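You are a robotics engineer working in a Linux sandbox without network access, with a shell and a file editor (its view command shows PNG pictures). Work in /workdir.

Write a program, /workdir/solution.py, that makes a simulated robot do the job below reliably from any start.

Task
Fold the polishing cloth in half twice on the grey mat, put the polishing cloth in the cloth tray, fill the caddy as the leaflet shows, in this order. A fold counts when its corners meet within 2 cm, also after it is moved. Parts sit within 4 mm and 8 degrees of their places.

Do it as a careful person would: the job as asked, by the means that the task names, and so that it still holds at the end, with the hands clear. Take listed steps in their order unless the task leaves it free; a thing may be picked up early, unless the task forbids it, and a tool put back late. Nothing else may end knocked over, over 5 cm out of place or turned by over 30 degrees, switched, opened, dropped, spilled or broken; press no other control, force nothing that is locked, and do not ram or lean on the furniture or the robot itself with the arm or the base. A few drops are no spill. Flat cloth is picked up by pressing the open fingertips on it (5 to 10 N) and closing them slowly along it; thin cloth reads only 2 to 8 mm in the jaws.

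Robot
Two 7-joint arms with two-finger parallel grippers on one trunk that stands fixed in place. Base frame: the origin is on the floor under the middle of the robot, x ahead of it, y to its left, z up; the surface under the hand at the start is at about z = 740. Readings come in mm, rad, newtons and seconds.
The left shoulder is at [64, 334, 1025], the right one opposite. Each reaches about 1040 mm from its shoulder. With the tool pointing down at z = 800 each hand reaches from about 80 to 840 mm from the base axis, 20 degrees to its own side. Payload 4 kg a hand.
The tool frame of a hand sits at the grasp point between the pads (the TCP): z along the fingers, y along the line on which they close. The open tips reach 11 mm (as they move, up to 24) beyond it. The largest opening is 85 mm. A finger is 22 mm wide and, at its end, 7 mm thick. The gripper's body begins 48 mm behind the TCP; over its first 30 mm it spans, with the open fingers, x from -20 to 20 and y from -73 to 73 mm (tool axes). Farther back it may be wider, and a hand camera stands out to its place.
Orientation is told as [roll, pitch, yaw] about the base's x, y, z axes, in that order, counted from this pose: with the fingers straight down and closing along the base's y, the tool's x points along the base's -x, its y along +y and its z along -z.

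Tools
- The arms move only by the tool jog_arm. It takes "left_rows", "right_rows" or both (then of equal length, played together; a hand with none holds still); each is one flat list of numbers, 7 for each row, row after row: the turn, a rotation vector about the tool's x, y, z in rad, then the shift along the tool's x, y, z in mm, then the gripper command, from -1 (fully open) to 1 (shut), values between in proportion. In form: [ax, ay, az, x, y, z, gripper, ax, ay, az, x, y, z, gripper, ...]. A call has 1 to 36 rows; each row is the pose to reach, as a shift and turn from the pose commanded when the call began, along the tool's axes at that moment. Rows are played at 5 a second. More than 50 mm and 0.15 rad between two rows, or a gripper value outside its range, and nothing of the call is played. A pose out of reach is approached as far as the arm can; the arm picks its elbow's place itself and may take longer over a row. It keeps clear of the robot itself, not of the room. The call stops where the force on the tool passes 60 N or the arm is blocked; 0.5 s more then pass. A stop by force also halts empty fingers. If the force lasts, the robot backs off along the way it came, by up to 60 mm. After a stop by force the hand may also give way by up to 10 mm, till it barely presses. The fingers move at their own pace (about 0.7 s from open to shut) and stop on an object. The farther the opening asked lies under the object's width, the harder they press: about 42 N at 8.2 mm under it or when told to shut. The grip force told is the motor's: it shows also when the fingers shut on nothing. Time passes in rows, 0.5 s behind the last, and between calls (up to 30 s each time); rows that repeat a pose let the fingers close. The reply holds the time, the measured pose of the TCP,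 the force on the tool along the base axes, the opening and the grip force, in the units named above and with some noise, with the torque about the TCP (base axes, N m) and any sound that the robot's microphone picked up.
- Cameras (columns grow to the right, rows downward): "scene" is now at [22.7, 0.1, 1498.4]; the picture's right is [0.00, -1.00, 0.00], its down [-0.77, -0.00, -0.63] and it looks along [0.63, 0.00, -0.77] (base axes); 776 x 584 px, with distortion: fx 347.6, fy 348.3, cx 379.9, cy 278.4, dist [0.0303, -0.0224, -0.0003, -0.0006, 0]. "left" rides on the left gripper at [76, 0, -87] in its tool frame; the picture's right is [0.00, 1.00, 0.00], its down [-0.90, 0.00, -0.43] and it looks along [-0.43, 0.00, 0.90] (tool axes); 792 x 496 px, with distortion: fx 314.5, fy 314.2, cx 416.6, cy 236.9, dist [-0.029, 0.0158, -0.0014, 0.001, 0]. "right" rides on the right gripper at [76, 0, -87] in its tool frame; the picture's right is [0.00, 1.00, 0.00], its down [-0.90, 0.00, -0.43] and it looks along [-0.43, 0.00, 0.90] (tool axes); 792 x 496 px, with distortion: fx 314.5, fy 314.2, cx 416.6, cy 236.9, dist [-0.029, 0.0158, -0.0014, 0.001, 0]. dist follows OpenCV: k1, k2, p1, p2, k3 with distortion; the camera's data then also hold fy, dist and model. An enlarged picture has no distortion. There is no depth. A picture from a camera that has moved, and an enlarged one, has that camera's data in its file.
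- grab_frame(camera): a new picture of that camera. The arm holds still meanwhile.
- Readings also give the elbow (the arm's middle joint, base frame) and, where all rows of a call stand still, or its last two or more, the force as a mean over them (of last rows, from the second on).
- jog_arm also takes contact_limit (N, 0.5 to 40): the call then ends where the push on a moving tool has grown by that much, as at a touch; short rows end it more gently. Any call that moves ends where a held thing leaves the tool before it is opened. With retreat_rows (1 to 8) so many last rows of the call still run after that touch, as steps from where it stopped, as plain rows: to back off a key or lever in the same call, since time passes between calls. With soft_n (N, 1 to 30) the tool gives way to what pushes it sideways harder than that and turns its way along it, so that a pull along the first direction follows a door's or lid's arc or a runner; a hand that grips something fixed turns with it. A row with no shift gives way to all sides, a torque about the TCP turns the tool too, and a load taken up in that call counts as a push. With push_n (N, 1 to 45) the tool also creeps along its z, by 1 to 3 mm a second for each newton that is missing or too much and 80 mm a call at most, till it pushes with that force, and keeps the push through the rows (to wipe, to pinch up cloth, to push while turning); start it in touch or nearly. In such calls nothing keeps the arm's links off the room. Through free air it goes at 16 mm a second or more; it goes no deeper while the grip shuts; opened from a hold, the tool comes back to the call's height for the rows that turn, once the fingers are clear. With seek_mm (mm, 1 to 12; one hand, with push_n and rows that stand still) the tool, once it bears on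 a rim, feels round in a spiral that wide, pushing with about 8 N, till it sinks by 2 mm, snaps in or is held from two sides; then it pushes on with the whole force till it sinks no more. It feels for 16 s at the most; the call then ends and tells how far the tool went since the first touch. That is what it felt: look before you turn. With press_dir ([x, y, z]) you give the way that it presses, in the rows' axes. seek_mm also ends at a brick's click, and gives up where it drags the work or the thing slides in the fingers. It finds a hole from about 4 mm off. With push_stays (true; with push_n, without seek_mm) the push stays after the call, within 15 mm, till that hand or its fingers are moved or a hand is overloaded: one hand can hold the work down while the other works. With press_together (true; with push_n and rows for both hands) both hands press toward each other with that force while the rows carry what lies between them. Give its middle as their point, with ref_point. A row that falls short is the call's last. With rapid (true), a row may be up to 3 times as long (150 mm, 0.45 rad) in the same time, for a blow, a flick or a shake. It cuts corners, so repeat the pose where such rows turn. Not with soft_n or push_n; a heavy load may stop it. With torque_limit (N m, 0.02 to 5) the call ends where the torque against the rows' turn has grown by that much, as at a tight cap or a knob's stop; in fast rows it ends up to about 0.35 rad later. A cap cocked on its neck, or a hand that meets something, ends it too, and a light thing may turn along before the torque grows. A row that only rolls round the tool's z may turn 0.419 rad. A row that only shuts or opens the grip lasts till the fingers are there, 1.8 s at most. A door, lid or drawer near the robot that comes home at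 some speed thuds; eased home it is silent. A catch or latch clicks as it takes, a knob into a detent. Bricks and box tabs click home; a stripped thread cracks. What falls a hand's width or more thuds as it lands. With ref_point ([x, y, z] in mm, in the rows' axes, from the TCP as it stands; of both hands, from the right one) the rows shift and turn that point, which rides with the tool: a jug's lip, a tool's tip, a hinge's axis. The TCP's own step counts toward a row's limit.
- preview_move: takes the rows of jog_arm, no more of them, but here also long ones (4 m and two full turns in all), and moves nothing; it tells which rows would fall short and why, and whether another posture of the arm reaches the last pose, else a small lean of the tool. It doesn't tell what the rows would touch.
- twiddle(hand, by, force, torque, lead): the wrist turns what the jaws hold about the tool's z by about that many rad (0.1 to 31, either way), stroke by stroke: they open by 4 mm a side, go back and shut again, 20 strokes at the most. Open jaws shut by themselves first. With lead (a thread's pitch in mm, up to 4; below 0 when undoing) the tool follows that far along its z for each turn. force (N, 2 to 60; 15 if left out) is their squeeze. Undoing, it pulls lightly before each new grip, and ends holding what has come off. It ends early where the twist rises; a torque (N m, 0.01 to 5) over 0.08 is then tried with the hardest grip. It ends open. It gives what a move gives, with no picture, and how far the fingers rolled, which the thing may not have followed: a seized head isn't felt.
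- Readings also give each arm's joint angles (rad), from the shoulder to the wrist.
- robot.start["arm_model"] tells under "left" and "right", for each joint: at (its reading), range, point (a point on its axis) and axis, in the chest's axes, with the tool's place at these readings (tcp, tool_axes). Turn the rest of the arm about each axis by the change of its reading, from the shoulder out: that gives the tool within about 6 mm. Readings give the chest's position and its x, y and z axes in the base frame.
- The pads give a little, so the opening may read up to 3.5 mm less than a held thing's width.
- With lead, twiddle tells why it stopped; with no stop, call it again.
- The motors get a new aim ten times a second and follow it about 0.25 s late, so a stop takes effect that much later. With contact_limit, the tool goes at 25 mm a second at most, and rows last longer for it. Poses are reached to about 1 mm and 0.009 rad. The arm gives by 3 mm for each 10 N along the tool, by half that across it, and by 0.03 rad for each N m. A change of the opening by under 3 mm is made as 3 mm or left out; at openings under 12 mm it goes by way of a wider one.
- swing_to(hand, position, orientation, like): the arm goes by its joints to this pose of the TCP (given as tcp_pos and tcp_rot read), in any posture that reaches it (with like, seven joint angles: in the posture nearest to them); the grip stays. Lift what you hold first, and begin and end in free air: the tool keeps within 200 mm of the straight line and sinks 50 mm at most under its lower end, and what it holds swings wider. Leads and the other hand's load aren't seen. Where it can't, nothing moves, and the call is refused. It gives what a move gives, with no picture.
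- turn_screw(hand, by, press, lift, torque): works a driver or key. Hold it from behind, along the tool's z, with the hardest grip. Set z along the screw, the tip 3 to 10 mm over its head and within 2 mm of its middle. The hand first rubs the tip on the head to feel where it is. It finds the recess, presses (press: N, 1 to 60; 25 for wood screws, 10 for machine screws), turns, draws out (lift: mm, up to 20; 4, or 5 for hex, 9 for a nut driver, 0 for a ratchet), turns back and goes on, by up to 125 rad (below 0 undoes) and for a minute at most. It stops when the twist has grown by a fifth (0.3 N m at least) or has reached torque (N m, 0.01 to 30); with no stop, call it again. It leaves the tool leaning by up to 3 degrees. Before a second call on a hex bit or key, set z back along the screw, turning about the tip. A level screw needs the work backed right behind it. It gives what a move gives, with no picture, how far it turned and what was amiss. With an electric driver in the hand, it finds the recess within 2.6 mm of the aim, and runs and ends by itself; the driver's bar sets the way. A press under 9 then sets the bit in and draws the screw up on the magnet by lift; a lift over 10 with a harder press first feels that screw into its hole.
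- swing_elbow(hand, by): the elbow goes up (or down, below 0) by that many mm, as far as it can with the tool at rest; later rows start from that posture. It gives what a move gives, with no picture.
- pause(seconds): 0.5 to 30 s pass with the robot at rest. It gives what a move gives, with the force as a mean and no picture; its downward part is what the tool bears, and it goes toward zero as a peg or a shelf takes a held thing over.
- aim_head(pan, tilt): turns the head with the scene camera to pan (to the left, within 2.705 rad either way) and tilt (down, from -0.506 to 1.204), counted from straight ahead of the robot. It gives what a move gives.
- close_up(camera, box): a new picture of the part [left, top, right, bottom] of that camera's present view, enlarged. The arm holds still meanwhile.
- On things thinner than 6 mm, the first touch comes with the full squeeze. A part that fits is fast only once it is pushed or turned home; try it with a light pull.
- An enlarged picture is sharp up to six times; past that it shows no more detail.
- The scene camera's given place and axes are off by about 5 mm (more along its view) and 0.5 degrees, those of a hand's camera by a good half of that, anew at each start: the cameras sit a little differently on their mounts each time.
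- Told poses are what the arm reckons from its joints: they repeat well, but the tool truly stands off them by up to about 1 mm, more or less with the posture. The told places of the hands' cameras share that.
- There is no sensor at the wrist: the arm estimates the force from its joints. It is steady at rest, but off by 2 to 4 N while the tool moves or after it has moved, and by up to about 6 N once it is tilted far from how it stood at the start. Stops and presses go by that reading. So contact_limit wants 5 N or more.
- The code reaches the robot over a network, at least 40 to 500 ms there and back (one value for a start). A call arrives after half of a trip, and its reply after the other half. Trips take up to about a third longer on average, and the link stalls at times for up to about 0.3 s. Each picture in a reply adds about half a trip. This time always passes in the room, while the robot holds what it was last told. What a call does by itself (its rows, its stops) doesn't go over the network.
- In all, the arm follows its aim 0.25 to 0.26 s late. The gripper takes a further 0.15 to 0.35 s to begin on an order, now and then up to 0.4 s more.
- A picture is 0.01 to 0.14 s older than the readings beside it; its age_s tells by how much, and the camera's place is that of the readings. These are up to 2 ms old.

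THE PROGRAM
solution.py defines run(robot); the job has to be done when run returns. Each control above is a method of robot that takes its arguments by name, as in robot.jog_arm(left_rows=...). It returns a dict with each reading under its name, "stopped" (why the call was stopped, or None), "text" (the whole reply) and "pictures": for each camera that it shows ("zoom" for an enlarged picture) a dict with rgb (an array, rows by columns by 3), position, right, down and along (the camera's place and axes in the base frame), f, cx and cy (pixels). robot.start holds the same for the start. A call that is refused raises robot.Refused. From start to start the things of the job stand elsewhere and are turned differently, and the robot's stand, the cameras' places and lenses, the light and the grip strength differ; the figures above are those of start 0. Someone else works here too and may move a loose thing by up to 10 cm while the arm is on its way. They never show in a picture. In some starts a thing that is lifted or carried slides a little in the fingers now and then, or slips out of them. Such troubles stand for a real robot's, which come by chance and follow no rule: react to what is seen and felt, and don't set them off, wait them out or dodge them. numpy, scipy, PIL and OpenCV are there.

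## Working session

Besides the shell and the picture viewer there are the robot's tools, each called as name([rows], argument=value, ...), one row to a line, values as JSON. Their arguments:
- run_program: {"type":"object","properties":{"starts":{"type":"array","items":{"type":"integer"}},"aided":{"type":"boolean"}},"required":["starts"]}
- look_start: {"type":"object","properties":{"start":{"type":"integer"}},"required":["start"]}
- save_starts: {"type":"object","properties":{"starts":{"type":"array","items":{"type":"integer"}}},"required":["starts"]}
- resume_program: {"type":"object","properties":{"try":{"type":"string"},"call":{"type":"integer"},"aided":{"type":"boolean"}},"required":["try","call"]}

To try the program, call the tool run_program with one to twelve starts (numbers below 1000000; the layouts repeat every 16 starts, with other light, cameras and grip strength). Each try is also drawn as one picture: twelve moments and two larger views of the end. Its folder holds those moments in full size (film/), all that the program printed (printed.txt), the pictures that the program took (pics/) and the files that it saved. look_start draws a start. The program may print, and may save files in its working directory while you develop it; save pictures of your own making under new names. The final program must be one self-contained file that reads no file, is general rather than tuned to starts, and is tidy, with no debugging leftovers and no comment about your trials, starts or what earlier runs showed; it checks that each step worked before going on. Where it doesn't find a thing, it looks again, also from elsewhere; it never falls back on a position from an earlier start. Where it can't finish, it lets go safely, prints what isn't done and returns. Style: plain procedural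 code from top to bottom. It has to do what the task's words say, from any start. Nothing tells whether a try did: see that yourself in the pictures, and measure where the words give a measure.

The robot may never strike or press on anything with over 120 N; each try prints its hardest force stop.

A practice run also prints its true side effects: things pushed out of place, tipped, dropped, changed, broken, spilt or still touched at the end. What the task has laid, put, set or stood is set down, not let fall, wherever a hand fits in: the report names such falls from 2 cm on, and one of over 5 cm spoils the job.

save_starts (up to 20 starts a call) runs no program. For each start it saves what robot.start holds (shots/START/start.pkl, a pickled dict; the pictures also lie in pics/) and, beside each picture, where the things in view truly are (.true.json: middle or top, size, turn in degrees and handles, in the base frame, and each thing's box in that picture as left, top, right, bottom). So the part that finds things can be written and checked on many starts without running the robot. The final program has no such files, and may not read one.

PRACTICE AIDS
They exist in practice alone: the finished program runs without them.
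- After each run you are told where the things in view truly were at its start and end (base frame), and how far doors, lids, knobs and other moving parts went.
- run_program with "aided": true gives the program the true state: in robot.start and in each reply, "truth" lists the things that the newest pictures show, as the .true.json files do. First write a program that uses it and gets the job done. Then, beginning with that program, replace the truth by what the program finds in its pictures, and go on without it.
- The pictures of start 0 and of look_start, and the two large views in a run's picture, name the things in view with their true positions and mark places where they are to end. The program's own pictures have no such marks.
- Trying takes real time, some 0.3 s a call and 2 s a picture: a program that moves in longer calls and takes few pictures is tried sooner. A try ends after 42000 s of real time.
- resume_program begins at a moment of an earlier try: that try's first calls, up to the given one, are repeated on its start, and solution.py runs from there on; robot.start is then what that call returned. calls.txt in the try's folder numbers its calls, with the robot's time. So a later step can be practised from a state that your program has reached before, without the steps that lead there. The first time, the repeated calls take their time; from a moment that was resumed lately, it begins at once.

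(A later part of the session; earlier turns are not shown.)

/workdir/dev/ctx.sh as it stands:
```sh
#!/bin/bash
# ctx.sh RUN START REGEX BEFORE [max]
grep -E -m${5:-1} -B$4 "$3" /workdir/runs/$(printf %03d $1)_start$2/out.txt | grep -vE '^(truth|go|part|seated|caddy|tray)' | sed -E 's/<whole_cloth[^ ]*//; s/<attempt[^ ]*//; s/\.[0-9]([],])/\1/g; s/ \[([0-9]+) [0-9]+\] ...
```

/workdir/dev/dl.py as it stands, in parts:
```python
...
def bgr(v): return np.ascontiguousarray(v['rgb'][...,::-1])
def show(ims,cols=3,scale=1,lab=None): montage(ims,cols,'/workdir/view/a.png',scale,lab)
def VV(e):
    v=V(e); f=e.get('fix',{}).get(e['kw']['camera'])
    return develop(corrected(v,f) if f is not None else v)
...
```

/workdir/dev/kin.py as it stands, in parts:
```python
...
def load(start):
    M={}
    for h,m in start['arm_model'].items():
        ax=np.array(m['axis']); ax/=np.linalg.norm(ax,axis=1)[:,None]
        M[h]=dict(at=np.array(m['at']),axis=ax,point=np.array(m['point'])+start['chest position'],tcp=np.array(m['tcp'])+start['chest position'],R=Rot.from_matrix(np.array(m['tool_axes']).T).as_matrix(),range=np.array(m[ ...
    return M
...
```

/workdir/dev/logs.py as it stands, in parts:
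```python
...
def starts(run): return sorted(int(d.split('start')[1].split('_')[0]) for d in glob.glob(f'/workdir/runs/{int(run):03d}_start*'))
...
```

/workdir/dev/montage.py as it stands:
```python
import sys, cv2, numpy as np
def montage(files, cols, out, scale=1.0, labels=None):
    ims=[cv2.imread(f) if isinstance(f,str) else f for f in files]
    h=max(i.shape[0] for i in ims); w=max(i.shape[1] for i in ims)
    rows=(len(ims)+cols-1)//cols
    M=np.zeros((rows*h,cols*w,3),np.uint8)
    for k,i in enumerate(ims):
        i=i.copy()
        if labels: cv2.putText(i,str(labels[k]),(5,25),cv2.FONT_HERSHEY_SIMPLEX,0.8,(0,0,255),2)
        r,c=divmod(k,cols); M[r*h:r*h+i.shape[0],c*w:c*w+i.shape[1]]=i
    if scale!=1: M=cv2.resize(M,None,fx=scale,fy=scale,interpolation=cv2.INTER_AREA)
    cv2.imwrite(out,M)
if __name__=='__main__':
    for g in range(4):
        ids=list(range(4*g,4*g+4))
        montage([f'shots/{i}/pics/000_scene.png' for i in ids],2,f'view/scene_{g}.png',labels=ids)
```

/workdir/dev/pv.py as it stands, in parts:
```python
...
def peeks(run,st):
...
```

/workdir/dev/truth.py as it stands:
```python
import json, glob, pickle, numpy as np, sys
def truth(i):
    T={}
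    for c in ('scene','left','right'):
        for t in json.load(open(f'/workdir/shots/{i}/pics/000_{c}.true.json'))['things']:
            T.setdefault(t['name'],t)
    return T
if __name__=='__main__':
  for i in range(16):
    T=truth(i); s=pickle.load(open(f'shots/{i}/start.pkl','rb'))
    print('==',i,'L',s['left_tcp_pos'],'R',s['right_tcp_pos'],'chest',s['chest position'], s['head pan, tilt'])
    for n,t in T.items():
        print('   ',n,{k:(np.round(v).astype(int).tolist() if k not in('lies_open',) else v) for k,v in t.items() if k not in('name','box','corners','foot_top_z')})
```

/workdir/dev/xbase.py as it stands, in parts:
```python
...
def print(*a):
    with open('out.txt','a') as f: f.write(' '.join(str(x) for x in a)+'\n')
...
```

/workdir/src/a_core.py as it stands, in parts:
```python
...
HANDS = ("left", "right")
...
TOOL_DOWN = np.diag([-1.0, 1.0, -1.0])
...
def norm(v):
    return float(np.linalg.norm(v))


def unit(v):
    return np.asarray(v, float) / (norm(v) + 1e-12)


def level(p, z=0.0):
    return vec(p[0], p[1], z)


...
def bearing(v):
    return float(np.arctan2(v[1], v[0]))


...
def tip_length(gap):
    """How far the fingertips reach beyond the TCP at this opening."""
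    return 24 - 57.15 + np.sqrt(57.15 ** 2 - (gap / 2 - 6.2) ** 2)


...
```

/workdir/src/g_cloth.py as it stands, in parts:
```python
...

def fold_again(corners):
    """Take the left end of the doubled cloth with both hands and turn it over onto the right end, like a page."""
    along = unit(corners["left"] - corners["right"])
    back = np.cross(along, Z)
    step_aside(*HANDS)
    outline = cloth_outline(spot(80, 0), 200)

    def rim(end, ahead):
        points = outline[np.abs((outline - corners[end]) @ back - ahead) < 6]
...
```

View /workdir/view/a.png

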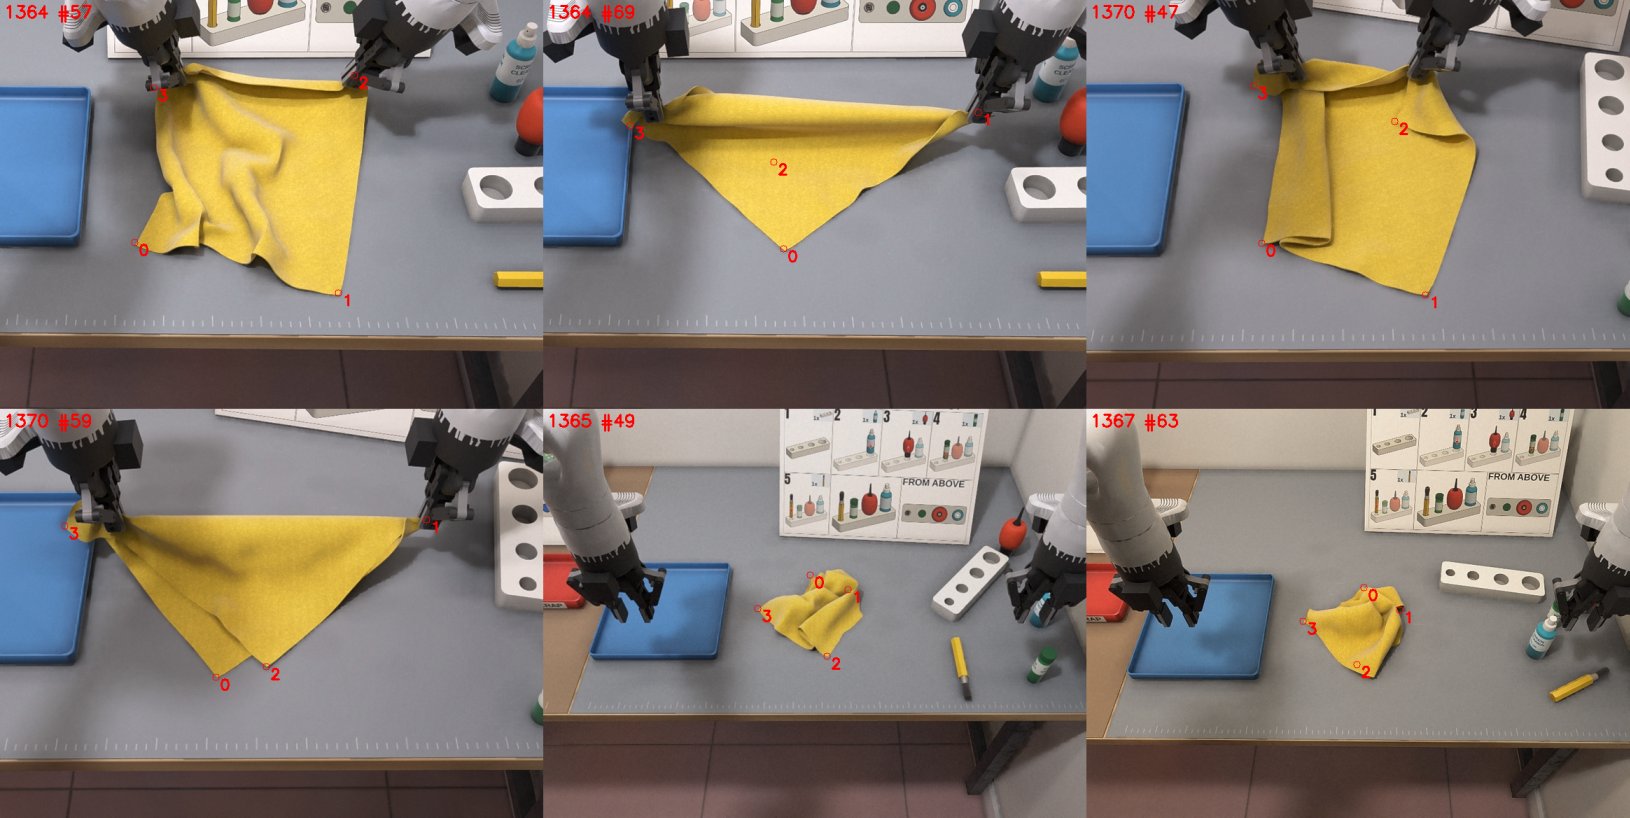

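```bash
cd /workdir && cat > dev/sp.py <<'E'
# sp.py RUN.. : single-layer sweeps: nearest true corner, offset of the pin from it, W
import sys; a=sys.argv[1:]; sys.argv=sys.argv[:1]
exec(open('/workdir/dev/dl.py').read())
import pickle,re
def sweeps(run,st):
    L=load(run,st); K=None; out=[]
    for i,e in enumerate(L):
        if 'pic' in e:
            for t in e['r'].get('truth') or []:
                if t['name']=='polishing cloth': K=np.array(t['own_corners'])
        if e['name']=='jog_arm' and e['who'].startswith('sweep') and 'contact_limit' in e['kw'] and i+1<len(L) and L[i+1]['who'].startswith('sweep') and K is not None:
            for h in HANDS:
                if h+'_rows' in e['kw']:
                    r=e['r']; n=L[i+1]['r']; R=Rotation.from_euler('xyz',r[h+'_tcp_rot']).as_matrix()@TOOL_DOWN; p=np.array(r[h+'_tcp_pos']); w=r[h+'_gripper_width']
                    inw=unit(level(np.array(n[h+'_tcp_pos'])-p)); pin=p+tip_length(w)*R[:,2]+w/2*inw
                    out.append(dict(run=run,st=st,n=e['n'],h=h,who=e['who'],K=K,pin=pin,inw=inw,w0=w,W=n[h+'_gripper_width'],F=r[h+'_wrist_force'],F2=n[h+'_wrist_force'],tilt=R[:,2]@inw,lean=R[:,2]@np.cross(Z,inw),z=(p+tip_length(w)*R[:,2])[2]))
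    return out
if __name__=='__main__':
  for run in a:
    for st in starts(run):
        for s in sweeps(run,st):
            if 'spread' in s['who'].split('<')[2]:
                d=np.linalg.norm((s['K']-s['pin']+30*s['inw'])[:,:2],axis=1); j=d.argmin(); v=s['pin']-s['K'][j]
                print(run,st,s['n'],s['h'][0],'c',j,'z%d'%(s['K'][j][2]-740),'in %.0f side %.0f'%(v@s['inw'],v@np.cross(Z,s['inw'])),'dir %.1f'%bearing(s['inw']),'tilt %.3f lean %.2f z %.1f F %.0f'%(s['tilt'],s['lean'],s['z']-740,s['F'][2]),'W',s['W'])
E
python3 dev/sp.py 026 027 028 039 > /tmp/sp.txt; wc -l /tmp/sp.txt; awk '$NF<1.0' /tmp/sp.txt | head -50; for c in 0 1 2 3; do awk -v c=$c '$6==c{n++; if($NF<1)m++} END{print c,n,m}' /tmp/sp.txt; done
```

```text
259 /tmp/sp.txt
026 1070 66 l c 0 z1 in 34 side -2 dir -0.1 tilt 0.019 lean 0.00 z 1.2 F 2 W 0.0
026 1071 101 l c 0 z1 in 32 side -1 dir -0.2 tilt 0.017 lean 0.00 z 1.5 F 3 W 0.0
027 1157 54 l c 0 z1 in 30 side 1 dir -0.1 tilt 0.016 lean 0.01 z 1.0 F 4 W 0.0
027 1334 82 l c 0 z1 in 31 side -1 dir -0.0 tilt 0.019 lean -0.00 z 0.6 F 4 W 0.0
028 1345 80 l c 0 z1 in 31 side -1 dir -0.1 tilt 0.014 lean -0.00 z 1.5 F 5 W 0.0
028 1349 114 l c 0 z1 in 36 side 9 dir -0.3 tilt 0.019 lean 0.00 z 1.0 F 6 W 0.0
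028 1349 118 l c 0 z1 in 38 side 8 dir -0.2 tilt 0.030 lean 0.01 z 1.1 F 5 W 0.3
028 1357 82 r c 2 z6 in 33 side -4 dir 0.4 tilt 0.014 lean -0.01 z 0.8 F 7 W 0.0
039 1360 63 l c 0 z1 in 33 side 1 dir -0.2 tilt 0.021 lean 0.01 z 0.3 F 4 W 0.0
039 1362 96 l c 0 z1 in 32 side -0 dir -0.1 tilt 0.016 lean 0.00 z 0.7 F 6 W 0.0
039 1364 73 l c 0 z2 in 31 side 1 dir -0.2 tilt 0.017 lean 0.00 z 0.9 F 7 W 0.0
039 1364 77 l c 0 z2 in 33 side 1 dir -0.1 tilt 0.030 lean 0.00 z 0.9 F 6 W 0.0
039 1365 200 l c 0 z3 in 34 side 6 dir -0.4 tilt 0.018 lean 0.01 z 0.8 F 7 W 0.0
039 1365 204 l c 0 z3 in 36 side 6 dir -0.4 tilt 0.030 lean 0.01 z 0.9 F 6 W 0.0
039 1365 208 l c 0 z3 in 39 side 6 dir -0.4 tilt 0.038 lean 0.00 z 1.2 F 7 W 0.0
039 1369 356 r c 2 z26 in 30 side -20 dir 0.5 tilt 0.023 lean -0.01 z 2.7 F 9 W 0.0
039 1369 360 r c 2 z26 in 33 side -20 dir 0.6 tilt 0.038 lean -0.01 z 2.6 F 8 W 0.0
039 1370 63 l c 0 z1 in 34 side -2 dir -0.3 tilt 0.017 lean 0.00 z 1.1 F 7 W 0.0
039 1370 67 l c 0 z1 in 36 side -2 dir -0.2 tilt 0.032 lean -0.00 z 1.4 F 6 W 0.0
039 1370 71 l c 0 z1 in 39 side -2 dir -0.2 tilt 0.042 lean 0.00 z 1.6 F 7 W 0.0
039 1373 186 l c 2 z1 in 32 side -7 dir -0.3 tilt 0.016 lean -0.00 z 1.0 F 5 W 0.0
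039 1373 190 l c 2 z1 in 34 side -7 dir -0.4 tilt 0.032 lean -0.00 z 1.2 F 4 W 0.0
039 1373 194 l c 2 z1 in 37 side -7 dir -0.4 tilt 0.045 lean -0.00 z 1.3 F 4 W 0.0
0 95 17
1 79 
2 47 6
3 38 
```

```bash
cd /workdir && awk '$6==0' /tmp/sp.txt | cut -d' ' -f1-4,7- | sort -k10,10n | awk '{printf "%s %s %s %s %s in%s s%s d%s t%s l%s z%s F%s W%s\n",$1,$2,$3,$4,$5,$7,$9,$11,$13,$15,$17,$19,$21}' | paste - - | column -t | cut -c1-160
```

```text
bash: column: command not found
```

```bash
cd /workdir && awk '$6==0{printf "%s:%s %s %s in%s s%s d%s t%s F%s W%s\n",$2,$3,$4,$7,$9,$11,$13,$15,$21,$23}' /tmp/sp.txt | sort -t' ' -k6.2,6n | paste - - 
```

```text
1346:85 r z1 in36 s-2 d-1.0 t0.023 F8 W1.7	1366:264 l z11 in33 s2 d-0.8 t0.012 F6 W1.6
1363:262 l z1 in33 s1 d-0.7 t0.021 F6 W2.2	1363:300 l z1 in33 s-0 d-0.7 t0.016 F5 W1.4
1349:154 l z1 in32 s-2 d-0.6 t0.016 F8 W1.5	1204:101 l z1 in-13 s43 d-0.5 t0.017 F6 W10.1
1255:141 r z1 in32 s-7 d-0.4 t0.016 F7 W1.6	1275:176 r z1 in35 s-6 d-0.4 t0.022 F5 W2.3
1357:71 l z1 in34 s1 d-0.4 t0.023 F6 W8.0	1363:219 l z1 in-19 s87 d-0.4 t0.021 F4 W2.5
1363:69 r z1 in34 s-2 d-0.4 t0.016 F6 W2.2	1365:200 l z3 in34 s6 d-0.4 t0.018 F7 W0.0
1365:204 l z3 in36 s6 d-0.4 t0.030 F6 W0.0	1365:208 l z3 in39 s6 d-0.4 t0.038 F7 W0.0
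1365:251 r z22 in42 s69 d-0.4 t0.019 F6 W3.3	1366:369 l z23 in35 s10 d-0.4 t0.016 F4 W1.6
1370:186 l z1 in32 s1 d-0.4 t0.016 F8 W1.9	1255:91 l z5 in34 s0 d-0.3 t0.021 F4 W1.3
1349:114 l z1 in36 s9 d-0.3 t0.019 F6 W0.0	1349:122 l z1 in41 s9 d-0.3 t0.045 F6 W1.5
1365:276 r z9 in38 s-2 d-0.3 t0.019 F6 W8.4	1370:63 l z1 in34 s-2 d-0.3 t0.017 F7 W0.0
1373:69 l z1 in31 s-3 d-0.3 t0.018 F5 W2.3	1064:94 l z1 in31 s-2 d-0.2 t0.017 F7 W1.6
1071:101 l z1 in32 s-1 d-0.2 t0.017 F3 W0.0	1071:105 l z1 in34 s-1 d-0.2 t0.033 F3 W2.0
1293:69 l z2 in32 s-2 d-0.2 t0.017 F4 W1.9	1310:66 l z1 in35 s-4 d-0.2 t0.019 F4 W1.2
1344:63 l z2 in34 s5 d-0.2 t0.019 F4 W1.9	1349:118 l z1 in38 s8 d-0.2 t0.030 F5 W0.3
1352:94 l z1 in32 s2 d-0.2 t0.018 F7 W1.7	1354:63 l z4 in33 s0 d-0.2 t0.016 F5 W1.6
1355:49 l z1 in33 s-1 d-0.2 t0.018 F5 W1.7	1359:101 l z1 in30 s-1 d-0.2 t0.012 F5 W1.7
1360:63 l z1 in33 s1 d-0.2 t0.021 F4 W0.0	1360:67 l z1 in35 s1 d-0.2 t0.032 F2 W1.6
1364:73 l z2 in31 s1 d-0.2 t0.017 F7 W0.0	1364:81 l z2 in36 s2 d-0.2 t0.040 F7 W1.7
1370:67 l z1 in36 s-2 d-0.2 t0.032 F6 W0.0	1370:71 l z1 in39 s-2 d-0.2 t0.042 F7 W0.0
1375:101 l z2 in33 s0 d-0.2 t0.017 F5 W1.8	1056:63 l z2 in33 s-2 d-0.1 t0.014 F2 W1.7
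1058:96 l z8 in34 s-1 d-0.1 t0.017 F7 W2.0	1066:63 l z5 in33 s-2 d-0.1 t0.019 F7 W1.5
1069:69 l z1 in32 s-1 d-0.1 t0.018 F4 W1.7	1070:66 l z1 in34 s-2 d-0.1 t0.019 F2 W0.0
1070:70 l z1 in37 s-2 d-0.1 t0.033 F2 W2.0	1157:54 l z1 in30 s1 d-0.1 t0.016 F4 W0.0
1224:94 l z6 in35 s2 d-0.1 t0.019 F8 W1.4	1275:49 l z1 in32 s-4 d-0.1 t0.018 F8 W1.6
1345:80 l z1 in31 s-1 d-0.1 t0.014 F5 W0.0	1345:84 l z1 in33 s-1 d-0.1 t0.030 F4 W1.6
1347:80 l z1 in32 s-2 d-0.1 t0.019 F5 W2.0	1348:73 l z6 in35 s-1 d-0.1 t0.014 F8 W1.5
1362:100 l z1 in34 s-0 d-0.1 t0.031 F4 W1.7	1362:96 l z1 in32 s-0 d-0.1 t0.016 F6 W0.0
1364:77 l z2 in33 s1 d-0.1 t0.030 F6 W0.0	1365:92 r z3 in36 s-4 d-0.1 t0.012 F6 W2.7
1372:212 r z5 in40 s30 d-0.1 t0.018 F6 W2.8	1372:49 l z6 in36 s1 d-0.1 t0.017 F4 W2.0
1057:52 r z28 in44 s-9 d-0.0 t0.023 F10 W2.9	1060:73 l z1 in31 s1 d0.0 t0.016 F7 W1.5
1067:49 l z1 in29 s-1 d0.0 t0.016 F3 W1.5	1157:58 l z1 in34 s-0 d-0.0 t0.035 F4 W1.0
1171:63 l z1 in30 s-1 d0.0 t0.016 F6 W1.5	1193:95 l z1 in32 s0 d-0.0 t0.012 F6 W1.6
1327:101 l z3 in35 s-0 d-0.0 t0.019 F7 W1.5	1334:82 l z1 in31 s-1 d-0.0 t0.019 F4 W0.0
1334:86 l z1 in33 s-1 d-0.0 t0.035 F4 W1.6	1363:116 r z5 in37 s2 d-0.0 t0.019 F2 W2.5
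1367:374 r z2 in34 s-2 d-0.0 t0.016 F4 W2.0	1369:91 l z4 in34 s-1 d-0.0 t0.014 F6 W1.7
1370:297 r z7 in38 s-17 d0.0 t0.017 F8 W1.6	1372:281 r z1 in34 s-1 d0.0 t0.017 F3 W1.7
1367:132 l z5 in35 s2 d0.1 t0.017 F6 W1.6	1372:237 r z1 in33 s-17 d0.1 t0.016 F4 W6.4
1062:104 l z2 in33 s1 d0.2 t0.021 F5 W1.6	1369:400 l z1 in35 s5 d0.2 t0.018 F10 W2.5
1370:354 l z10 in40 s1 d0.2 t0.017 F8 W1.9	1366:93 r z1 in33 s-0 d0.3 t0.016 F3 W1.6
1370:143 l z4 in36 s1 d0.3 t0.016 F7 W1.9	1372:163 r z1 in26 s-25 d0.3 t0.019 F4 W8.4
1373:175 l z1 in2 s60 d0.3 t0.018 F3 W1.7	1255:165 r z7 in37 s14 d0.4 t0.014 F3 W2.9
1365:326 l z1 in35 s-10 d0.4 t0.023 F8 W7.5	1369:244 l z4 in34 s1 d0.4 t0.016 F6 W6.7
1358:80 r z5 in32 s0 d0.5 t0.019 F5 W1.5	1366:218 r z1 in13 s-12 d0.5 t0.016 F6 W3.9
1367:254 r z1 in33 s-0 d0.7 t0.012 F5 W1.2	1367:258 r z1 in36 s-1 d0.7 t0.031 F3 W1.6
1367:498 r z1 in38 s-2 d0.7 t0.022 F5 W2.4	1369:301 r z1 in31 s-2 d0.7 t0.019 F7 W1.7
1275:208 r z1 in31 s-3 d0.8 t0.016 F4 W2.0	1349:286 r z1 in35 s-5 d0.8 t0.016 F6 W1.5
1370:110 r z3 in11 s-34 d1.0 t0.015 F9 W3.1	
```

```bash
cd /workdir && for s in 1364 1365 1367 1370; do echo == $s; awk '/^#/{n=$1} /FAILED/{f++} f&&/^(W|taut|edge|tip|FAILED|K flat)/{t=$0; if($1=="taut")t=$1" "int($2)" "int($3); if($1=="W")t="W"$3" "$4; printf "%s%s %s; ", ($1=="taut"||$1=="FAILED")?"\n":"", ($1=="taut"||$1=="FAILED")?n:"", substr(t,1,100)} /^K flat/{exit}' runs/039_start$s/out.txt; echo; done
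```

```text
== 1364

#84 FAILED fold_cloth the cloth slipped;  W2.40 ;  W2.40 ; 
#112 taut 287 356;  edge [-10,-2,0] [120,-169,0] [3,25,52];  tip right [-11,-0,0] [1,-0.09,0] 2.72;  W1.70 ; 
#123 taut 250 301;  edge [5,192,0] [-16,-111,0] [4,11,6];  edge [5,192,0] [-16,-111,0] [4,11,6];  edge [0,162,0] [-25,-144,0] [3,10,4];  edge [-2,161,0] [-24,-145,0] [3,10,4];  edge [-2,161,0] [-24,-145,0] [3,10,4];  K flat [[2,162,1],[-26,-142,9],[263,-187,55],[262,124,52]] 61.00 439.10; 
== 1365

#58 FAILED fold_cloth the cloth slipped;  W3.30 ;  W2.40 ; 
#84 taut 261 358;  edge [7,41,0] [126,-142,0] [2,26,48];  tip right [5,38,0] [0.98,-0.18,0] 2.30;  W2.70 ; 
#95 taut 218 266;  edge [55,50,0] [20,-120,0] [24,6,71];  tip left [17,-109,0] [0.91,0.42,0] 5.91;  W2.70 ; 
#106 taut 202 228;  edge [13,162,0] [31,-100,0] [8,38,26];  tip right [-1,46,0] [1,0,0] 26.10;  W2.40 ; 
#117 taut 225 277;  edge [70,91,0] [145,-196,0] [5,11,9];  edge [66,96,0] [168,-183,0] [6,11,9]; 
#127 FAILED fold_cloth a finger met something on its way to the cloth;  W2.10 ;  W2.40 ; 
#149 taut 252 284;  edge [24,75,0] [84,-216,0] [6,11,9];  edge [28,77,0] [83,-218,0] [6,14,7]; 
#159 FAILED fold_cloth a finger met something on its way to the cloth;  W2.40 ;  W2.40 ; 
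#192 taut 269 322;  edge [129,6,0] [216,-140,0] [1,28,73];  tip left [128,13,0] [0.93,-0.38,0] 0.87;  W0.00 ;  W0.00 ;  W0.00 ; 
#210 FAILED fold_cloth the fingers can't get hold of the cloth;  W1.20 ;  W2.10 ;  W6.30 ; 
#240 taut 240 283;  edge [190,147,0] [301,-150,0] [21,40,1];  tip right [78,54,0] [0.88,-0.47,0] 21.80;  W3.30 ; 
#254 taut 190 218;  edge [197,133,0] [328,-116,0] [23,91,17];  tip left [188,124,0] [0.87,-0.5,0] 22.56;  W6.00 ; 
#265 taut 223 285;  edge [285,158,0] [332,-152,0] [12,181,1];  tip right [28,-6,0] [0.95,-0.3,0] 42.70;  W8.40 ; 
#278 FAILED fold_cloth the cloth slipped;  W6.90 ;  W2.70 ; 
#304 taut 202 238;  edge [138,165,0] [303,-131,0] [31,11,12];  tip right [127,151,0] [0.64,-0.77,0] 0.96;  W2.70 ; 
#318 taut 107 136;  edge [4,52,0] [4,51,0] [556,54,157];  tip left [10,43,0] [0.9,0.43,0] 45.94;  W7.50 ; 
#329 taut 242 363;  edge [178,153,0] [46,-45,0] [25,10,39];  tip right [44,-37,0] [1,0.1,0] 9.22;  W2.40 ; 
#340 taut 243 291;  edge [44,141,0] [8,-159,0] [16,7,6];  edge [44,141,0] [8,-159,0] [16,7,6];  edge [43,142,0] [6,-159,0] [16,8,6];  edge [44,142,0] [7,-159,0] [16,9,6];  edge [44,142,0] [6,-159,0] [15,8,6];  W2.70 2.10; 
#359 taut 262 289;  edge [7,179,0] [1,-122,0] [3,12,7];  edge [7,179,0] [1,-122,0] [3,12,7];  edge [8,152,0] [0,-150,0] [2,12,6];  edge [8,152,0] [0,-150,0] [2,12,6];  K flat [[9,155,1],[263,110,54],[262,-166,52],[-1,-148,10]] 76.00 411.90; 
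== 1367

#72 FAILED fold_cloth the cloth slipped;  W2.40 ;  W7.20 ; 
#99 FAILED fold_cloth the cloth slipped;  W2.80 ;  W3.20 ; 
#124 taut 224 289;  edge [174,86,0] [83,-18,0] [25,10,88];  tip left [83,-21,0] [0.99,0.13,0] 9.51;  W1.60 ; 
#135 taut 190 249;  edge [9,96,0] [106,-198,0] [2.13,5.3,2.71];  edge [9,96,0] [106,-201,0] [1.85,6.74,1.28];  W2.40 2.00; 
#148 taut 270 286;  edge [-9,151,0] [-6,-156,0] [2.95,3.43,3.99];  edge [-9,151,0] [-6,-156,0] [2.95,3.43,3.99];  edge [-9,151,0] [-6,-156,0] [2.95,3.43,3.99];  K flat [[-9,152,1],[-9,-156,5],[263,-143,74],[263,140,53]] 74.00 407.80; 
== 1370

#73 FAILED fold_cloth the fingers can't get hold of the cloth;  W1.60 ;  W6.50 ; 
#99 taut 203 248;  edge [89,144,0] [297,-142,0] [21,24,19];  tip right [69,84,0] [0.6,0.8,0] 21.13;  W3.10 ; 
#113 taut 165 202;  edge [124,124,0] [279,-107,0] [34,23,18];  tip left [133,137,0] [0.57,-0.82,0] 33.79;  W7.10 ; 
#124 taut 235 305;  edge [232,147,0] [137,-23,0] [20,17,60];  tip right [136,-22,0] [0.99,0.15,0] 16.27;  W2.50 ; 
#135 taut 192 241;  edge [105,111,0] [30,-67,0] [27,1,61];  tip left [30,-67,0] [0.92,0.39,0] 1.13;  W1.90 ; 
#146 taut 196 248;  edge [-23,95,0] [14,-103,0] [4,14,57];  tip right [-24,91,0] [0.88,-0.47,0] 3.05; 
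#153 FAILED fold_cloth a hand was stopped on its way to the cloth;  W2.50 ;  W5.90 ; 
#178 taut 260 308;  edge [50,28,0] [144,-160,0] [3,28,52];  tip left [50,31,0] [0.94,-0.35,0] 3.10;  W1.90 ; 
#189 taut 241 304;  edge [69,17,0] [157,-125,0] [7,26,74];  tip right [70,18,0] [0.92,-0.38,0] 7.30;  W3.10 ; 
#200 taut 207 247;  edge [39,145,0] [-0,-154,0] [16,3,7];  edge [38,144,0] [-1,-152,0] [17,3,8];  W2.80 1.90; 
#213 taut 257 274;  edge [-6,154,0] [-5,-149,0] [11,4,6];  edge [-6,154,0] [-5,-149,0] [11,4,6];  edge [-7,155,0] [-6,-151,0] [10,4,4];  edge [-7,155,0] [-6,-151,0] [10,4,4];  K flat [[-8,157,9],[261,133,62],[263,-135,51],[-7,-150,1]] 77.00 400.60; 
```

```bash
cd /workdir && cat > /tmp/a.py <<'E'
exec(open('/workdir/dev/dl.py').read())
import re
ims=[];lab=[]
for st in starts('039'):
    txt=open(f'/workdir/runs/039_start{st}/out.txt').read()
    L=load('039',st); P=[e for e in L if 'pic' in e and e['who'].startswith('fold_again')]
    # per-attempt W and flap
    ev=[];n=0
    for l in txt.split('\n'):
        if l.startswith('#'): n=int(l.split()[0][1:])
        elif l.startswith('W 2'): w=l.split()[2]
        elif l.startswith('K gripped'): ev.append([n,w,None])
        elif l.startswith('flap'): ev[-1][2]=l.split()[1]
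    print(st,ev)
    for n,w,fl in ev:
        Q=[e for e in P if n<=e['n']<=n+3]
        if len(Q)<3: continue
        ims.append([cv2.resize(bgr(VV(e))[:,80:712] if e['kw']['camera']!='scene' else bgr(VV(e))[40:544,72:704],(316,248),interpolation=cv2.INTER_AREA) for e in Q]); lab.append(f"{st} W{w} f{fl}")
import pickle; pickle.dump((ims,lab),open('/tmp/ims.pkl','wb'))
order=sorted(range(len(ims)),key=lambda i:-int(lab[i].split('f')[1].replace('None','-1')))
sel=order[:6]+order[-7:-1]
show([im for i in sel for im in ims[i]],6,0.95,[lab[i] if k==0 else '' for i in sel for k in range(3)])
E
python3 /tmp/a.py
```

```text
1360 [[114, '3.70', '0']]
1362 [[143, '3.10', '0']]
1363 [[168, '4.30', '432'], [377, '3.20', '0']]
1364 [[172, '2.40', '12']]
1365 [[420, '4.50', '0']]
1366 [[184, '2.30', None], [437, '3.60', '51']]
1367 [[182, '4.00', '1080'], [313, '2.80', '1234'], [446, '3.20', '709'], [570, '2.80', '164']]
1369 [[176, '2.00', '941'], [650, '2.80', '1129']]
1370 [[410, '7.10', '0']]
1372 [[101, '2.00', '1135'], [369, '3.60', '26']]
1373 [[124, '6.30', '408'], [284, '3.30', '30']]
1375 [[144, '3.10', '22']]
```

View /workdir/view/a.png

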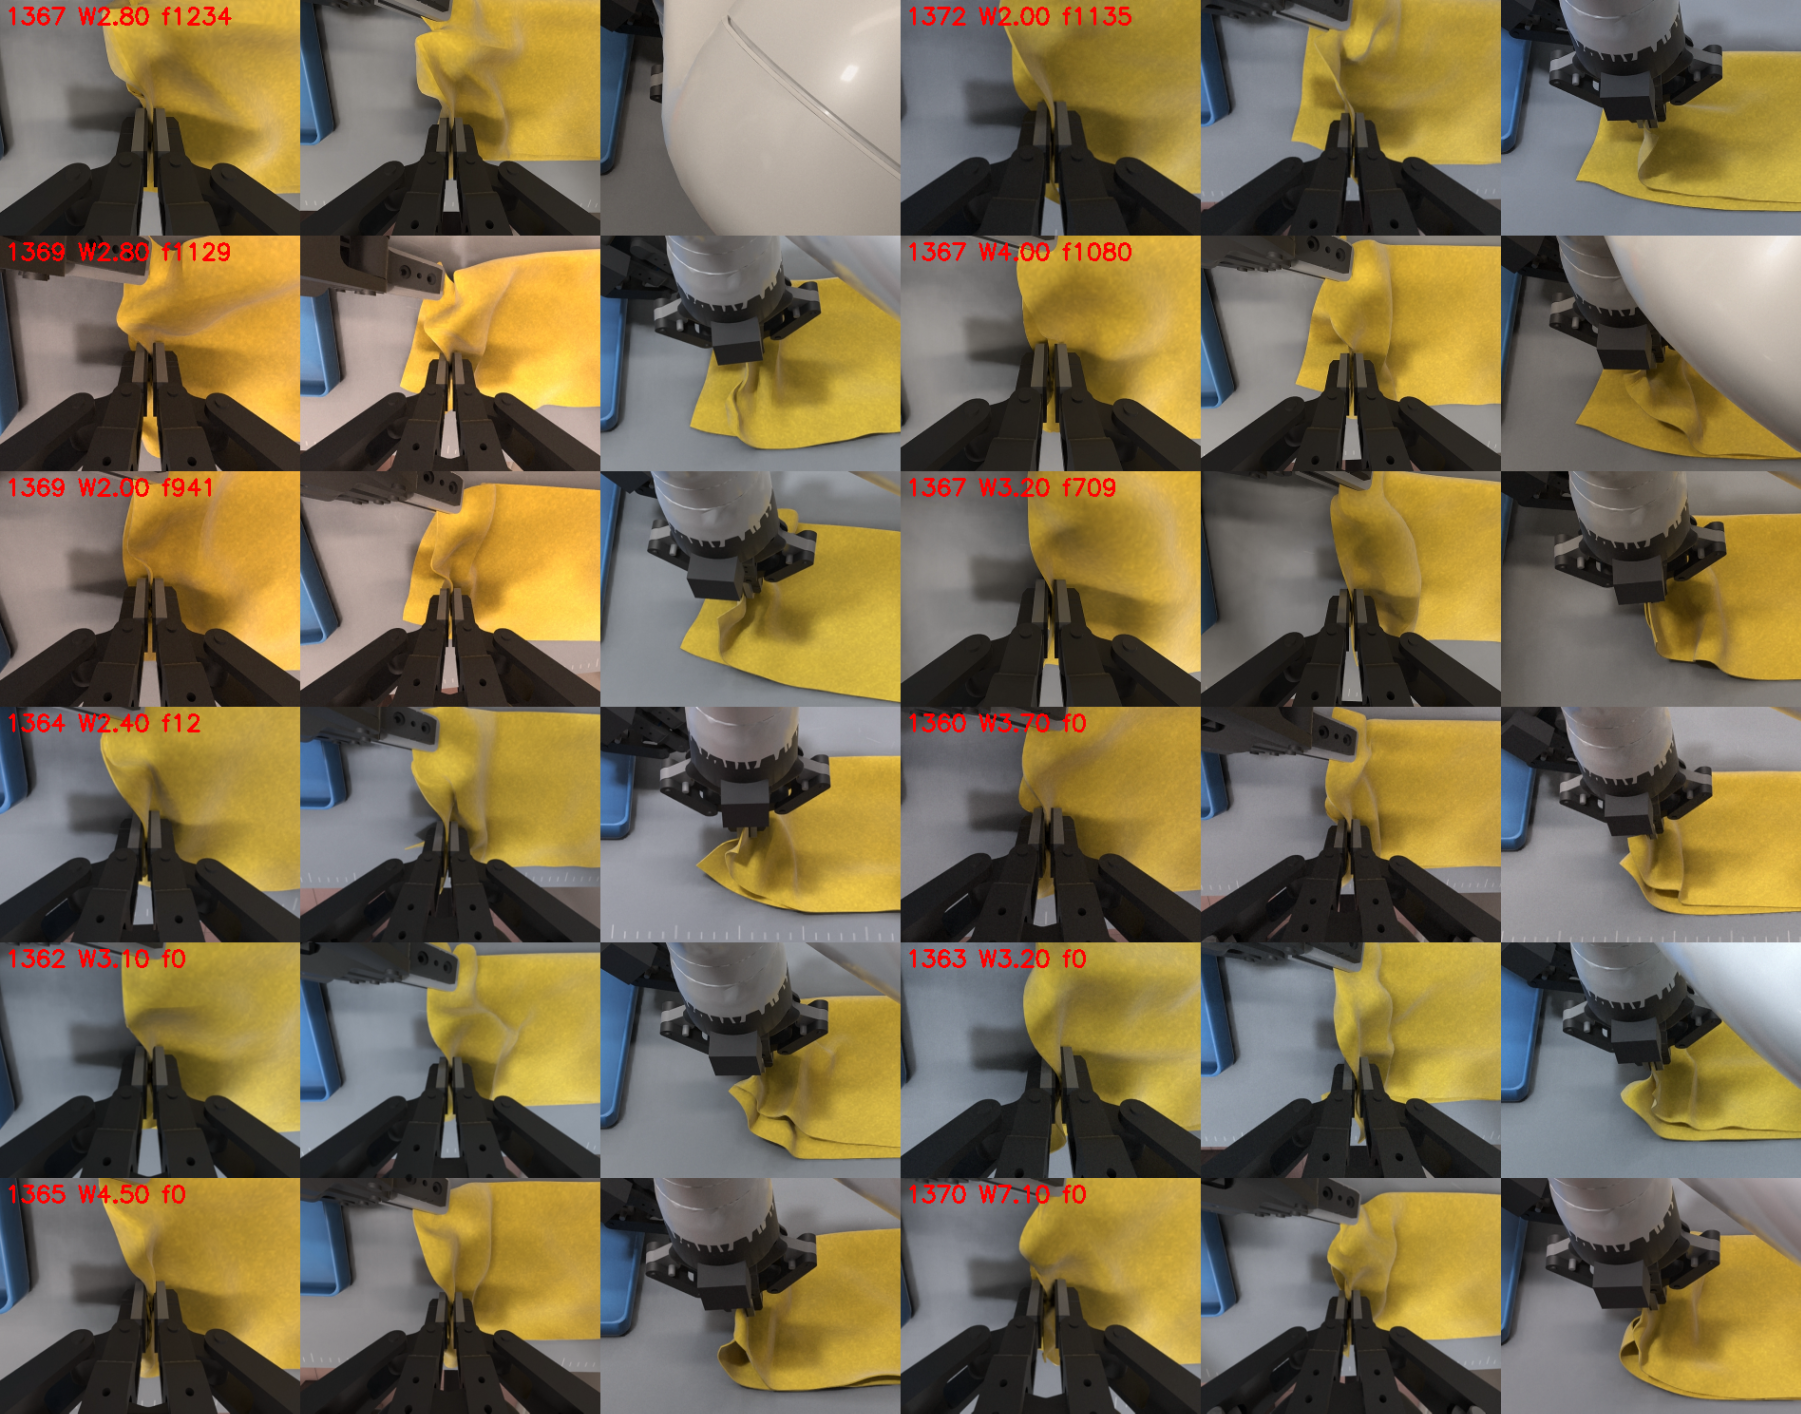

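```bash
cd /workdir && cat > dev/tf.py <<'E'
# tf.py RUN.. : transfer: W, lag of each layer, and what each rub round did in the tray
import sys; a=sys.argv[1:]; sys.argv=sys.argv[:1]
exec(open('/workdir/dev/pv.py').read())
import re
f=lambda v:'%3d,%3d'%tuple(np.round(v[:2]))
for run in a:
  for st in starts(run):
    S=[s for s in peeks(run,st) if s['k'] is not None]
    ev=[];n=0
    for l in open(f'/workdir/runs/{run}_start{st}/out.txt'):
        if l.startswith('#'): n=int(l.split()[0][1:])
        elif l.startswith('W 3') or l.startswith('W 2'): ev.append((n,l.split()[1],l.split()[2]))
    T=[s for s in S if s['layers']==4 and s['hand']=='left']
    if not T: continue
    B=[s for s in S if s['layers']==4 and s['hand']=='right' and s['n']<T[0]['n']][-1]
    l=[s for s in S if s['layers']==2 and s['side']==1 and s['n']<B['n']][-1]; r=[s for s in S if s['layers']==2 and s['side']==-1 and s['n']<B['n']][-1]
    L=(r['want'][1],r['want'][0],l['want'][0],l['want'][1]); rel=lambda s:s['k'][list(L[1:])]-s['k'][L[0]]
    if norm(rel(B)[2])>35: continue
    print(st,'W2',[w for n,k,w in ev if k=='2' and l['n']<n<B['n']],'W3',[w for n,k,w in ev if k=='3' and B['n']<n<T[0]['n']],'pre',rel(B)[:,1].round().astype(int),'lag',(rel(T[0])-rel(B))[:,1].round().astype(int),'dx',(rel(T[0])-rel(B))[:,0].round().astype(int),'rubs',*[(rel(b)-rel(a))[:,1].round().astype(int) for a,b in zip(T,T[1:])])
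E
python3 dev/tf.py 028 039; grep -h -A12 'W 3' runs/027_start*/out.txt | head -5; ls runs/027_start1157
```

```text
1344 W2 ['4.90', '9.50'] W3 ['3.00'] pre [-4  3 -1] lag [ 7 14 20] dx [1 0 2] rubs [-1 -2 -5] [ 0  0 -3] [ 0 -1 -3]
1345 W2 ['3.10', '4.30'] W3 ['5.90'] pre [-7  3  1] lag [ 4 -2  8] dx [1 6 5] rubs [-3 -3 -5]
1346 W2 ['10.90', '3.10'] W3 ['7.50'] pre [-12  15   5] lag [ 7 13 22] dx [ -3  -8 -16] rubs [  0  -7 -23]
1348 W2 ['3.30', '3.70'] W3 ['3.30'] pre [-10   6   7] lag [11 23 24] dx [ 1 -6 -5] rubs [  0  -2 -12] [-3 -4 -8] [ 0 -3 -1]
1349 W2 ['3.60', '3.60'] W3 ['2.70'] pre [ 1 17 -6] lag [-2 -6 10] dx [2 0 3] rubs [ 0  0 -1]
1352 W2 ['6.40', '5.30'] W3 ['2.80'] pre [-1  3  5] lag [ 3 27 30] dx [ 1 -1  5] rubs [  0 -10 -14] [ 0 -4 -8] [ 0  0 -3]
1355 W2 ['3.70', '4.10'] W3 ['5.40'] pre [-5  1 -4] lag [ 2 -5 -1] dx [1 4 8] rubs [0 2 5]
1357 W2 ['6.10', '5.10'] W3 ['6.50'] pre [-4  4  5] lag [ 6 20 21] dx [1 4 3] rubs [0 0 0] [ 0  0 -1] [0 0 0] [0 0 0] [ 0 -1  0]
1358 W2 ['12.10', '11.70'] W3 ['10.80'] pre [-7 10  1] lag [ 3  1 20] dx [-2 -1 -9] rubs [  0  -8 -17] [-4 -6 -5]
1360 W2 ['7.10', '11.50', '3.70'] W3 ['6.50'] pre [  7 -17 -11] lag [-3  6 16] dx [ 3 11 13] rubs [ 0 -1 -3] [ 0  0 -3]
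1362 W2 ['9.10', '3.10'] W3 ['3.10'] pre [ 14 -24  -5] lag [-1 20 27] dx [3 4 4] rubs [ -5 -26 -41] [ 2 12 21] [-1 -3 -9]
1363 W2 ['5.00', '10.80', '3.20'] W3 ['5.80'] pre [ 17  -8 -12] lag [ 2  5 12] dx [ 3 12 13] rubs [-5 -5 -8] [0 0 0] [0 0 1] [0 0 3]
1365 W2 ['2.70', '4.50'] W3 ['3.30'] pre [ 4 15 19] lag [-2  6 13] dx [ 2  7 -2] rubs [  2 -17 -25] [ 1 -3 -1]
1366 W2 ['6.50', '3.60'] W3 ['10.90'] pre [-1 -3  0] lag [-1 -1 17] dx [-1  0 -5] rubs [  0  -6 -23]
1367 W2 ['3.60', '2.80'] W3 ['3.60'] pre [4 2 0] lag [-1  2 24] dx [ 2 10 -5] rubs [  1  -6 -24]
1370 W2 ['3.10', '9.30', '7.10'] W3 ['8.40'] pre [ 1 -7 -8] lag [ 2  3 32] dx [ 3  7 -7] rubs [ -9 -16 -46] [ 1 13 21] [ -1  -5 -10]
1373 W2 ['3.30', '3.30'] W3 ['11.20'] pre [  2   1 -13] lag [-3 -6  6] dx [ 3  2 -4] rubs [0 2 3]
1375 W2 ['6.60', '3.10'] W3 ['4.90'] pre [ 10 -15  -8] lag [12 13 12] dx [ 8 14 14] rubs [-2 -3 -5]
W 3 3.60
#162 [283 1689] close snap<put_in_tray<fold_all scene
K pinched [[1,-177,10],[-3,-167,7],[-3,-161,1],[-3,-163,12]] 36.00
#163 [286 1728] jog_a carry<put_in_tray<fold_all |l [617.1,191.8,830.8] F[1,-2,1] w3.2 e[375,421,1289] j1.11 
#164 [286 1731] close snap<put_in_tray<fold_all scene
calls.txt
film.png
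log.pkl
out.txt
printed.txt
solution.py
```

```bash
cd /workdir && grep -c FAILED runs/039_start*/out.txt | sed 's/runs.039_start//; s/.out.txt//' | paste -sd' '; for s in $(ls -d runs/039_start* | sed 's/.*start//'); do awk -v s=$s '/^#/{n=$1} /FAILED|REFUSED/{print s, n, substr($0,1,110)}' runs/039_start$s/out.txt; done
```

```text
1360:0 1362:0 1363:1 1364:1 1365:5 1366:2 1367:5 1369:8 1370:4 1372:4 1373:15 1375:0
1360 #281 REFUSED swing_to swing<travel<bring_over_hole<insert it found no way there; nothing moved
1363 #176 FAILED fold_cloth a layer of the cloth flipped over
1364 #84 FAILED fold_cloth the cloth slipped
1365 #58 FAILED fold_cloth the cloth slipped
1365 #127 FAILED fold_cloth a finger met something on its way to the cloth
1365 #159 FAILED fold_cloth a finger met something on its way to the cloth
1365 #210 FAILED fold_cloth the fingers can't get hold of the cloth
1365 #278 FAILED fold_cloth the cloth slipped
1366 #190 FAILED fold_cloth the right elbow would come too near the wall
1366 #338 FAILED fold_cloth a finger met something on its way to the cloth
1367 #72 FAILED fold_cloth the cloth slipped
1367 #99 FAILED fold_cloth the cloth slipped
1367 #190 FAILED fold_cloth a layer of the cloth flipped over
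1367 #321 FAILED fold_cloth a layer of the cloth flipped over
1367 #456 FAILED fold_cloth a layer of the cloth flipped over
1369 #186 FAILED fold_cloth a layer of the cloth flipped over
1369 #200 FAILED fold_cloth a hand was stopped on its way to the cloth
1369 #246 FAILED fold_cloth the cloth slipped
1369 #367 FAILED fold_cloth the cloth slipped
1369 #494 FAILED fold_cloth a finger met something on its way to the cloth
1369 #658 FAILED fold_cloth a layer of the cloth flipped over
1369 #672 FAILED fold_cloth a hand was stopped on its way to the cloth
1369 #675 FAILED attempt a hand was stopped on its way to the cloth
1370 #73 FAILED fold_cloth the fingers can't get hold of the cloth
1370 #153 FAILED fold_cloth a hand was stopped on its way to the cloth
1370 #268 FAILED fold_cloth a finger met something on its way to the cloth
1370 #314 FAILED fold_cloth the cloth lies against the tray
1372 #111 FAILED fold_cloth a layer of the cloth flipped over
1372 #165 FAILED fold_cloth the cloth slipped
1372 #306 FAILED fold_cloth the cloth won't lie flat
1372 #464 FAILED return_caddy the hand met something on its way to the caddy
1373 #134 FAILED fold_cloth a layer of the cloth flipped over
1373 #196 FAILED fold_cloth the fingers can't get hold of the cloth
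1373 #400 REFUSED swing_to swing<travel<bring_over_hole<insert it found no way there; nothing moved
1373 #402 FAILED fill_caddy the right arm was stopped on its way
1373 #527 FAILED fill_caddy the dust blower can't be reached
1373 #545 FAILED fill_caddy the dust blower can't be reached
1373 #563 FAILED fill_caddy the dust blower can't be reached
1373 #581 FAILED fill_caddy the dust blower can't be reached
1373 #599 FAILED fill_caddy the dust blower can't be reached
1373 #617 FAILED fill_caddy the dust blower can't be reached
1373 #635 FAILED fill_caddy the dust blower can't be reached
1373 #653 FAILED fill_caddy the dust blower can't be reached
1373 #671 FAILED fill_caddy the dust blower can't be reached
1373 #685 FAILED fill_caddy the dust blower can't be reached
1373 #701 FAILED fill_caddy the dust blower can't be reached
1373 #701 FAILED attempt the dust blower can't be reached
```

```bash
cd /workdir && echo 1366; dev/ctx.sh 39 1366 'FAILED' 7 1 260; echo 1372;  dev/ctx.sh 39 1372 'FAILED return' 12 1 260; echo 1373; dev/ctx.sh 39 1373 'FAILED fill' 10 1 260
```

```text
1366
#185 t357 jog_a carry<fold_again<fold_cloth |l [528,71,793] F[-3,1,-2] w2.1 e[425,339,1233] j0.88 |r [449,60,801] F[-3,2,-2] w2.3 e[199,-50,1307] j1.01 
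#186 t357 close fold_again<fold_cloth<succeeds right
#187 t357 close fold_again<fold_cloth<succeeds scene
K raised [[-49,-163,1],[24,133,1],[24,97,51],[-34,-140,3]] 58.00 304.90
#188 t360 jog_a carry<fold_again<fold_cloth |l [482,-155,777] F[-2,0,-1] w2.1 e[352,141,1261] j1.16 |r [404,-172,778] F[1,0,-2] w2.3 e[313,-387,1356] j0.17 
#189 t362 jog_a fold_again<fold_cloth<succeeds |l [482,-155,780] F[-1,1,-1] w26.0 e[351,142,1263] j1.16 |r [405,-171,782] F[0,1,-3] w26.5 e[310,-387,1358] j0.16 
#190 t363 jog_a fold_again<fold_cloth<succeeds |l [476,-189,775] F[-3,2,0] w26.0 e[346,119,1251] j1.19 |r [398,-205,777] F[0,1,-1] w26.5 e[306,-423,1353] j0.12 
FAILED fold_cloth the right elbow would come too near the wall
1372
survey [] [721,-225,768] -2.51 [] [817,-342,740] [0,0,1] [644,-395,740] [0,0,1] [473,-453,740] [0,0,1] [513,-339,748] [0.25,-0.97,0]
#462 t946 jog_a go<travel<shift_caddy |r [729,-220,876] F[0,-1,-2] w78.1 e[421,-269,1231] j0.62 
#463 t946 close shift_caddy<return_caddy<succeeds right
#464 t951 jog_a shift_caddy<return_caddy<succeeds |r [729,-220,781] F[-2,-2,0] w78.1 e[438,-267,1199] j0.82 stopped in row 3 (right hand): the force on the tool changed by as much as was asked; the commanded pose now lies on the row's line,as far along as the 
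FAILED return_caddy the hand met something on its way to the caddy
1373
#396 t765 jog_a take<fill_hole<fill_caddy |r [483,-545,895] F[0,1,1] w70.3 e[297,-314,1372] j0.62 
#397 t770 jog_a take<fill_hole<fill_caddy |r [485,-545,798] F[-1,2,-1] w70.3 e[367,-296,1311] j0.54 
#398 t772 jog_a take<fill_hole<fill_caddy |r [484,-545,798] F[-2,3,2] w43.6 e[366,-297,1312] j0.55 
took dust blower [484,-546,740] [0,0,1] 43.60 9.00
#399 t774 jog_a take<fill_hole<fill_caddy |r [485,-545,820] F[-1,1,-2] w43.6 e[351,-301,1327] j0.59 
#400 t776 jog_a go<travel<bring_over_hole |r [485,-385,1010] F[-2,2,-2] w43.6 e[237,-269,1401] j0.66 
REFUSED swing_to swing<travel<bring_over_hole<insert it found no way there; nothing moved
#401 t783 swing swing<travel<bring_over_hole<insert |r [430,-250,1030] F[0,-2,0] w43.6 e[140,-321,1438] j0.79 
#402 t786 swing swing<travel<bring_over_hole<insert |r [474,-228,1013] F[0,-1,0] w39.9 e[142,-315,1437] j0.77 heard: thud,thud stopped (right hand): the held thing left the tool; the commanded pose is now the measured one
FAILED fill_caddy the right arm was stopped on its way
```

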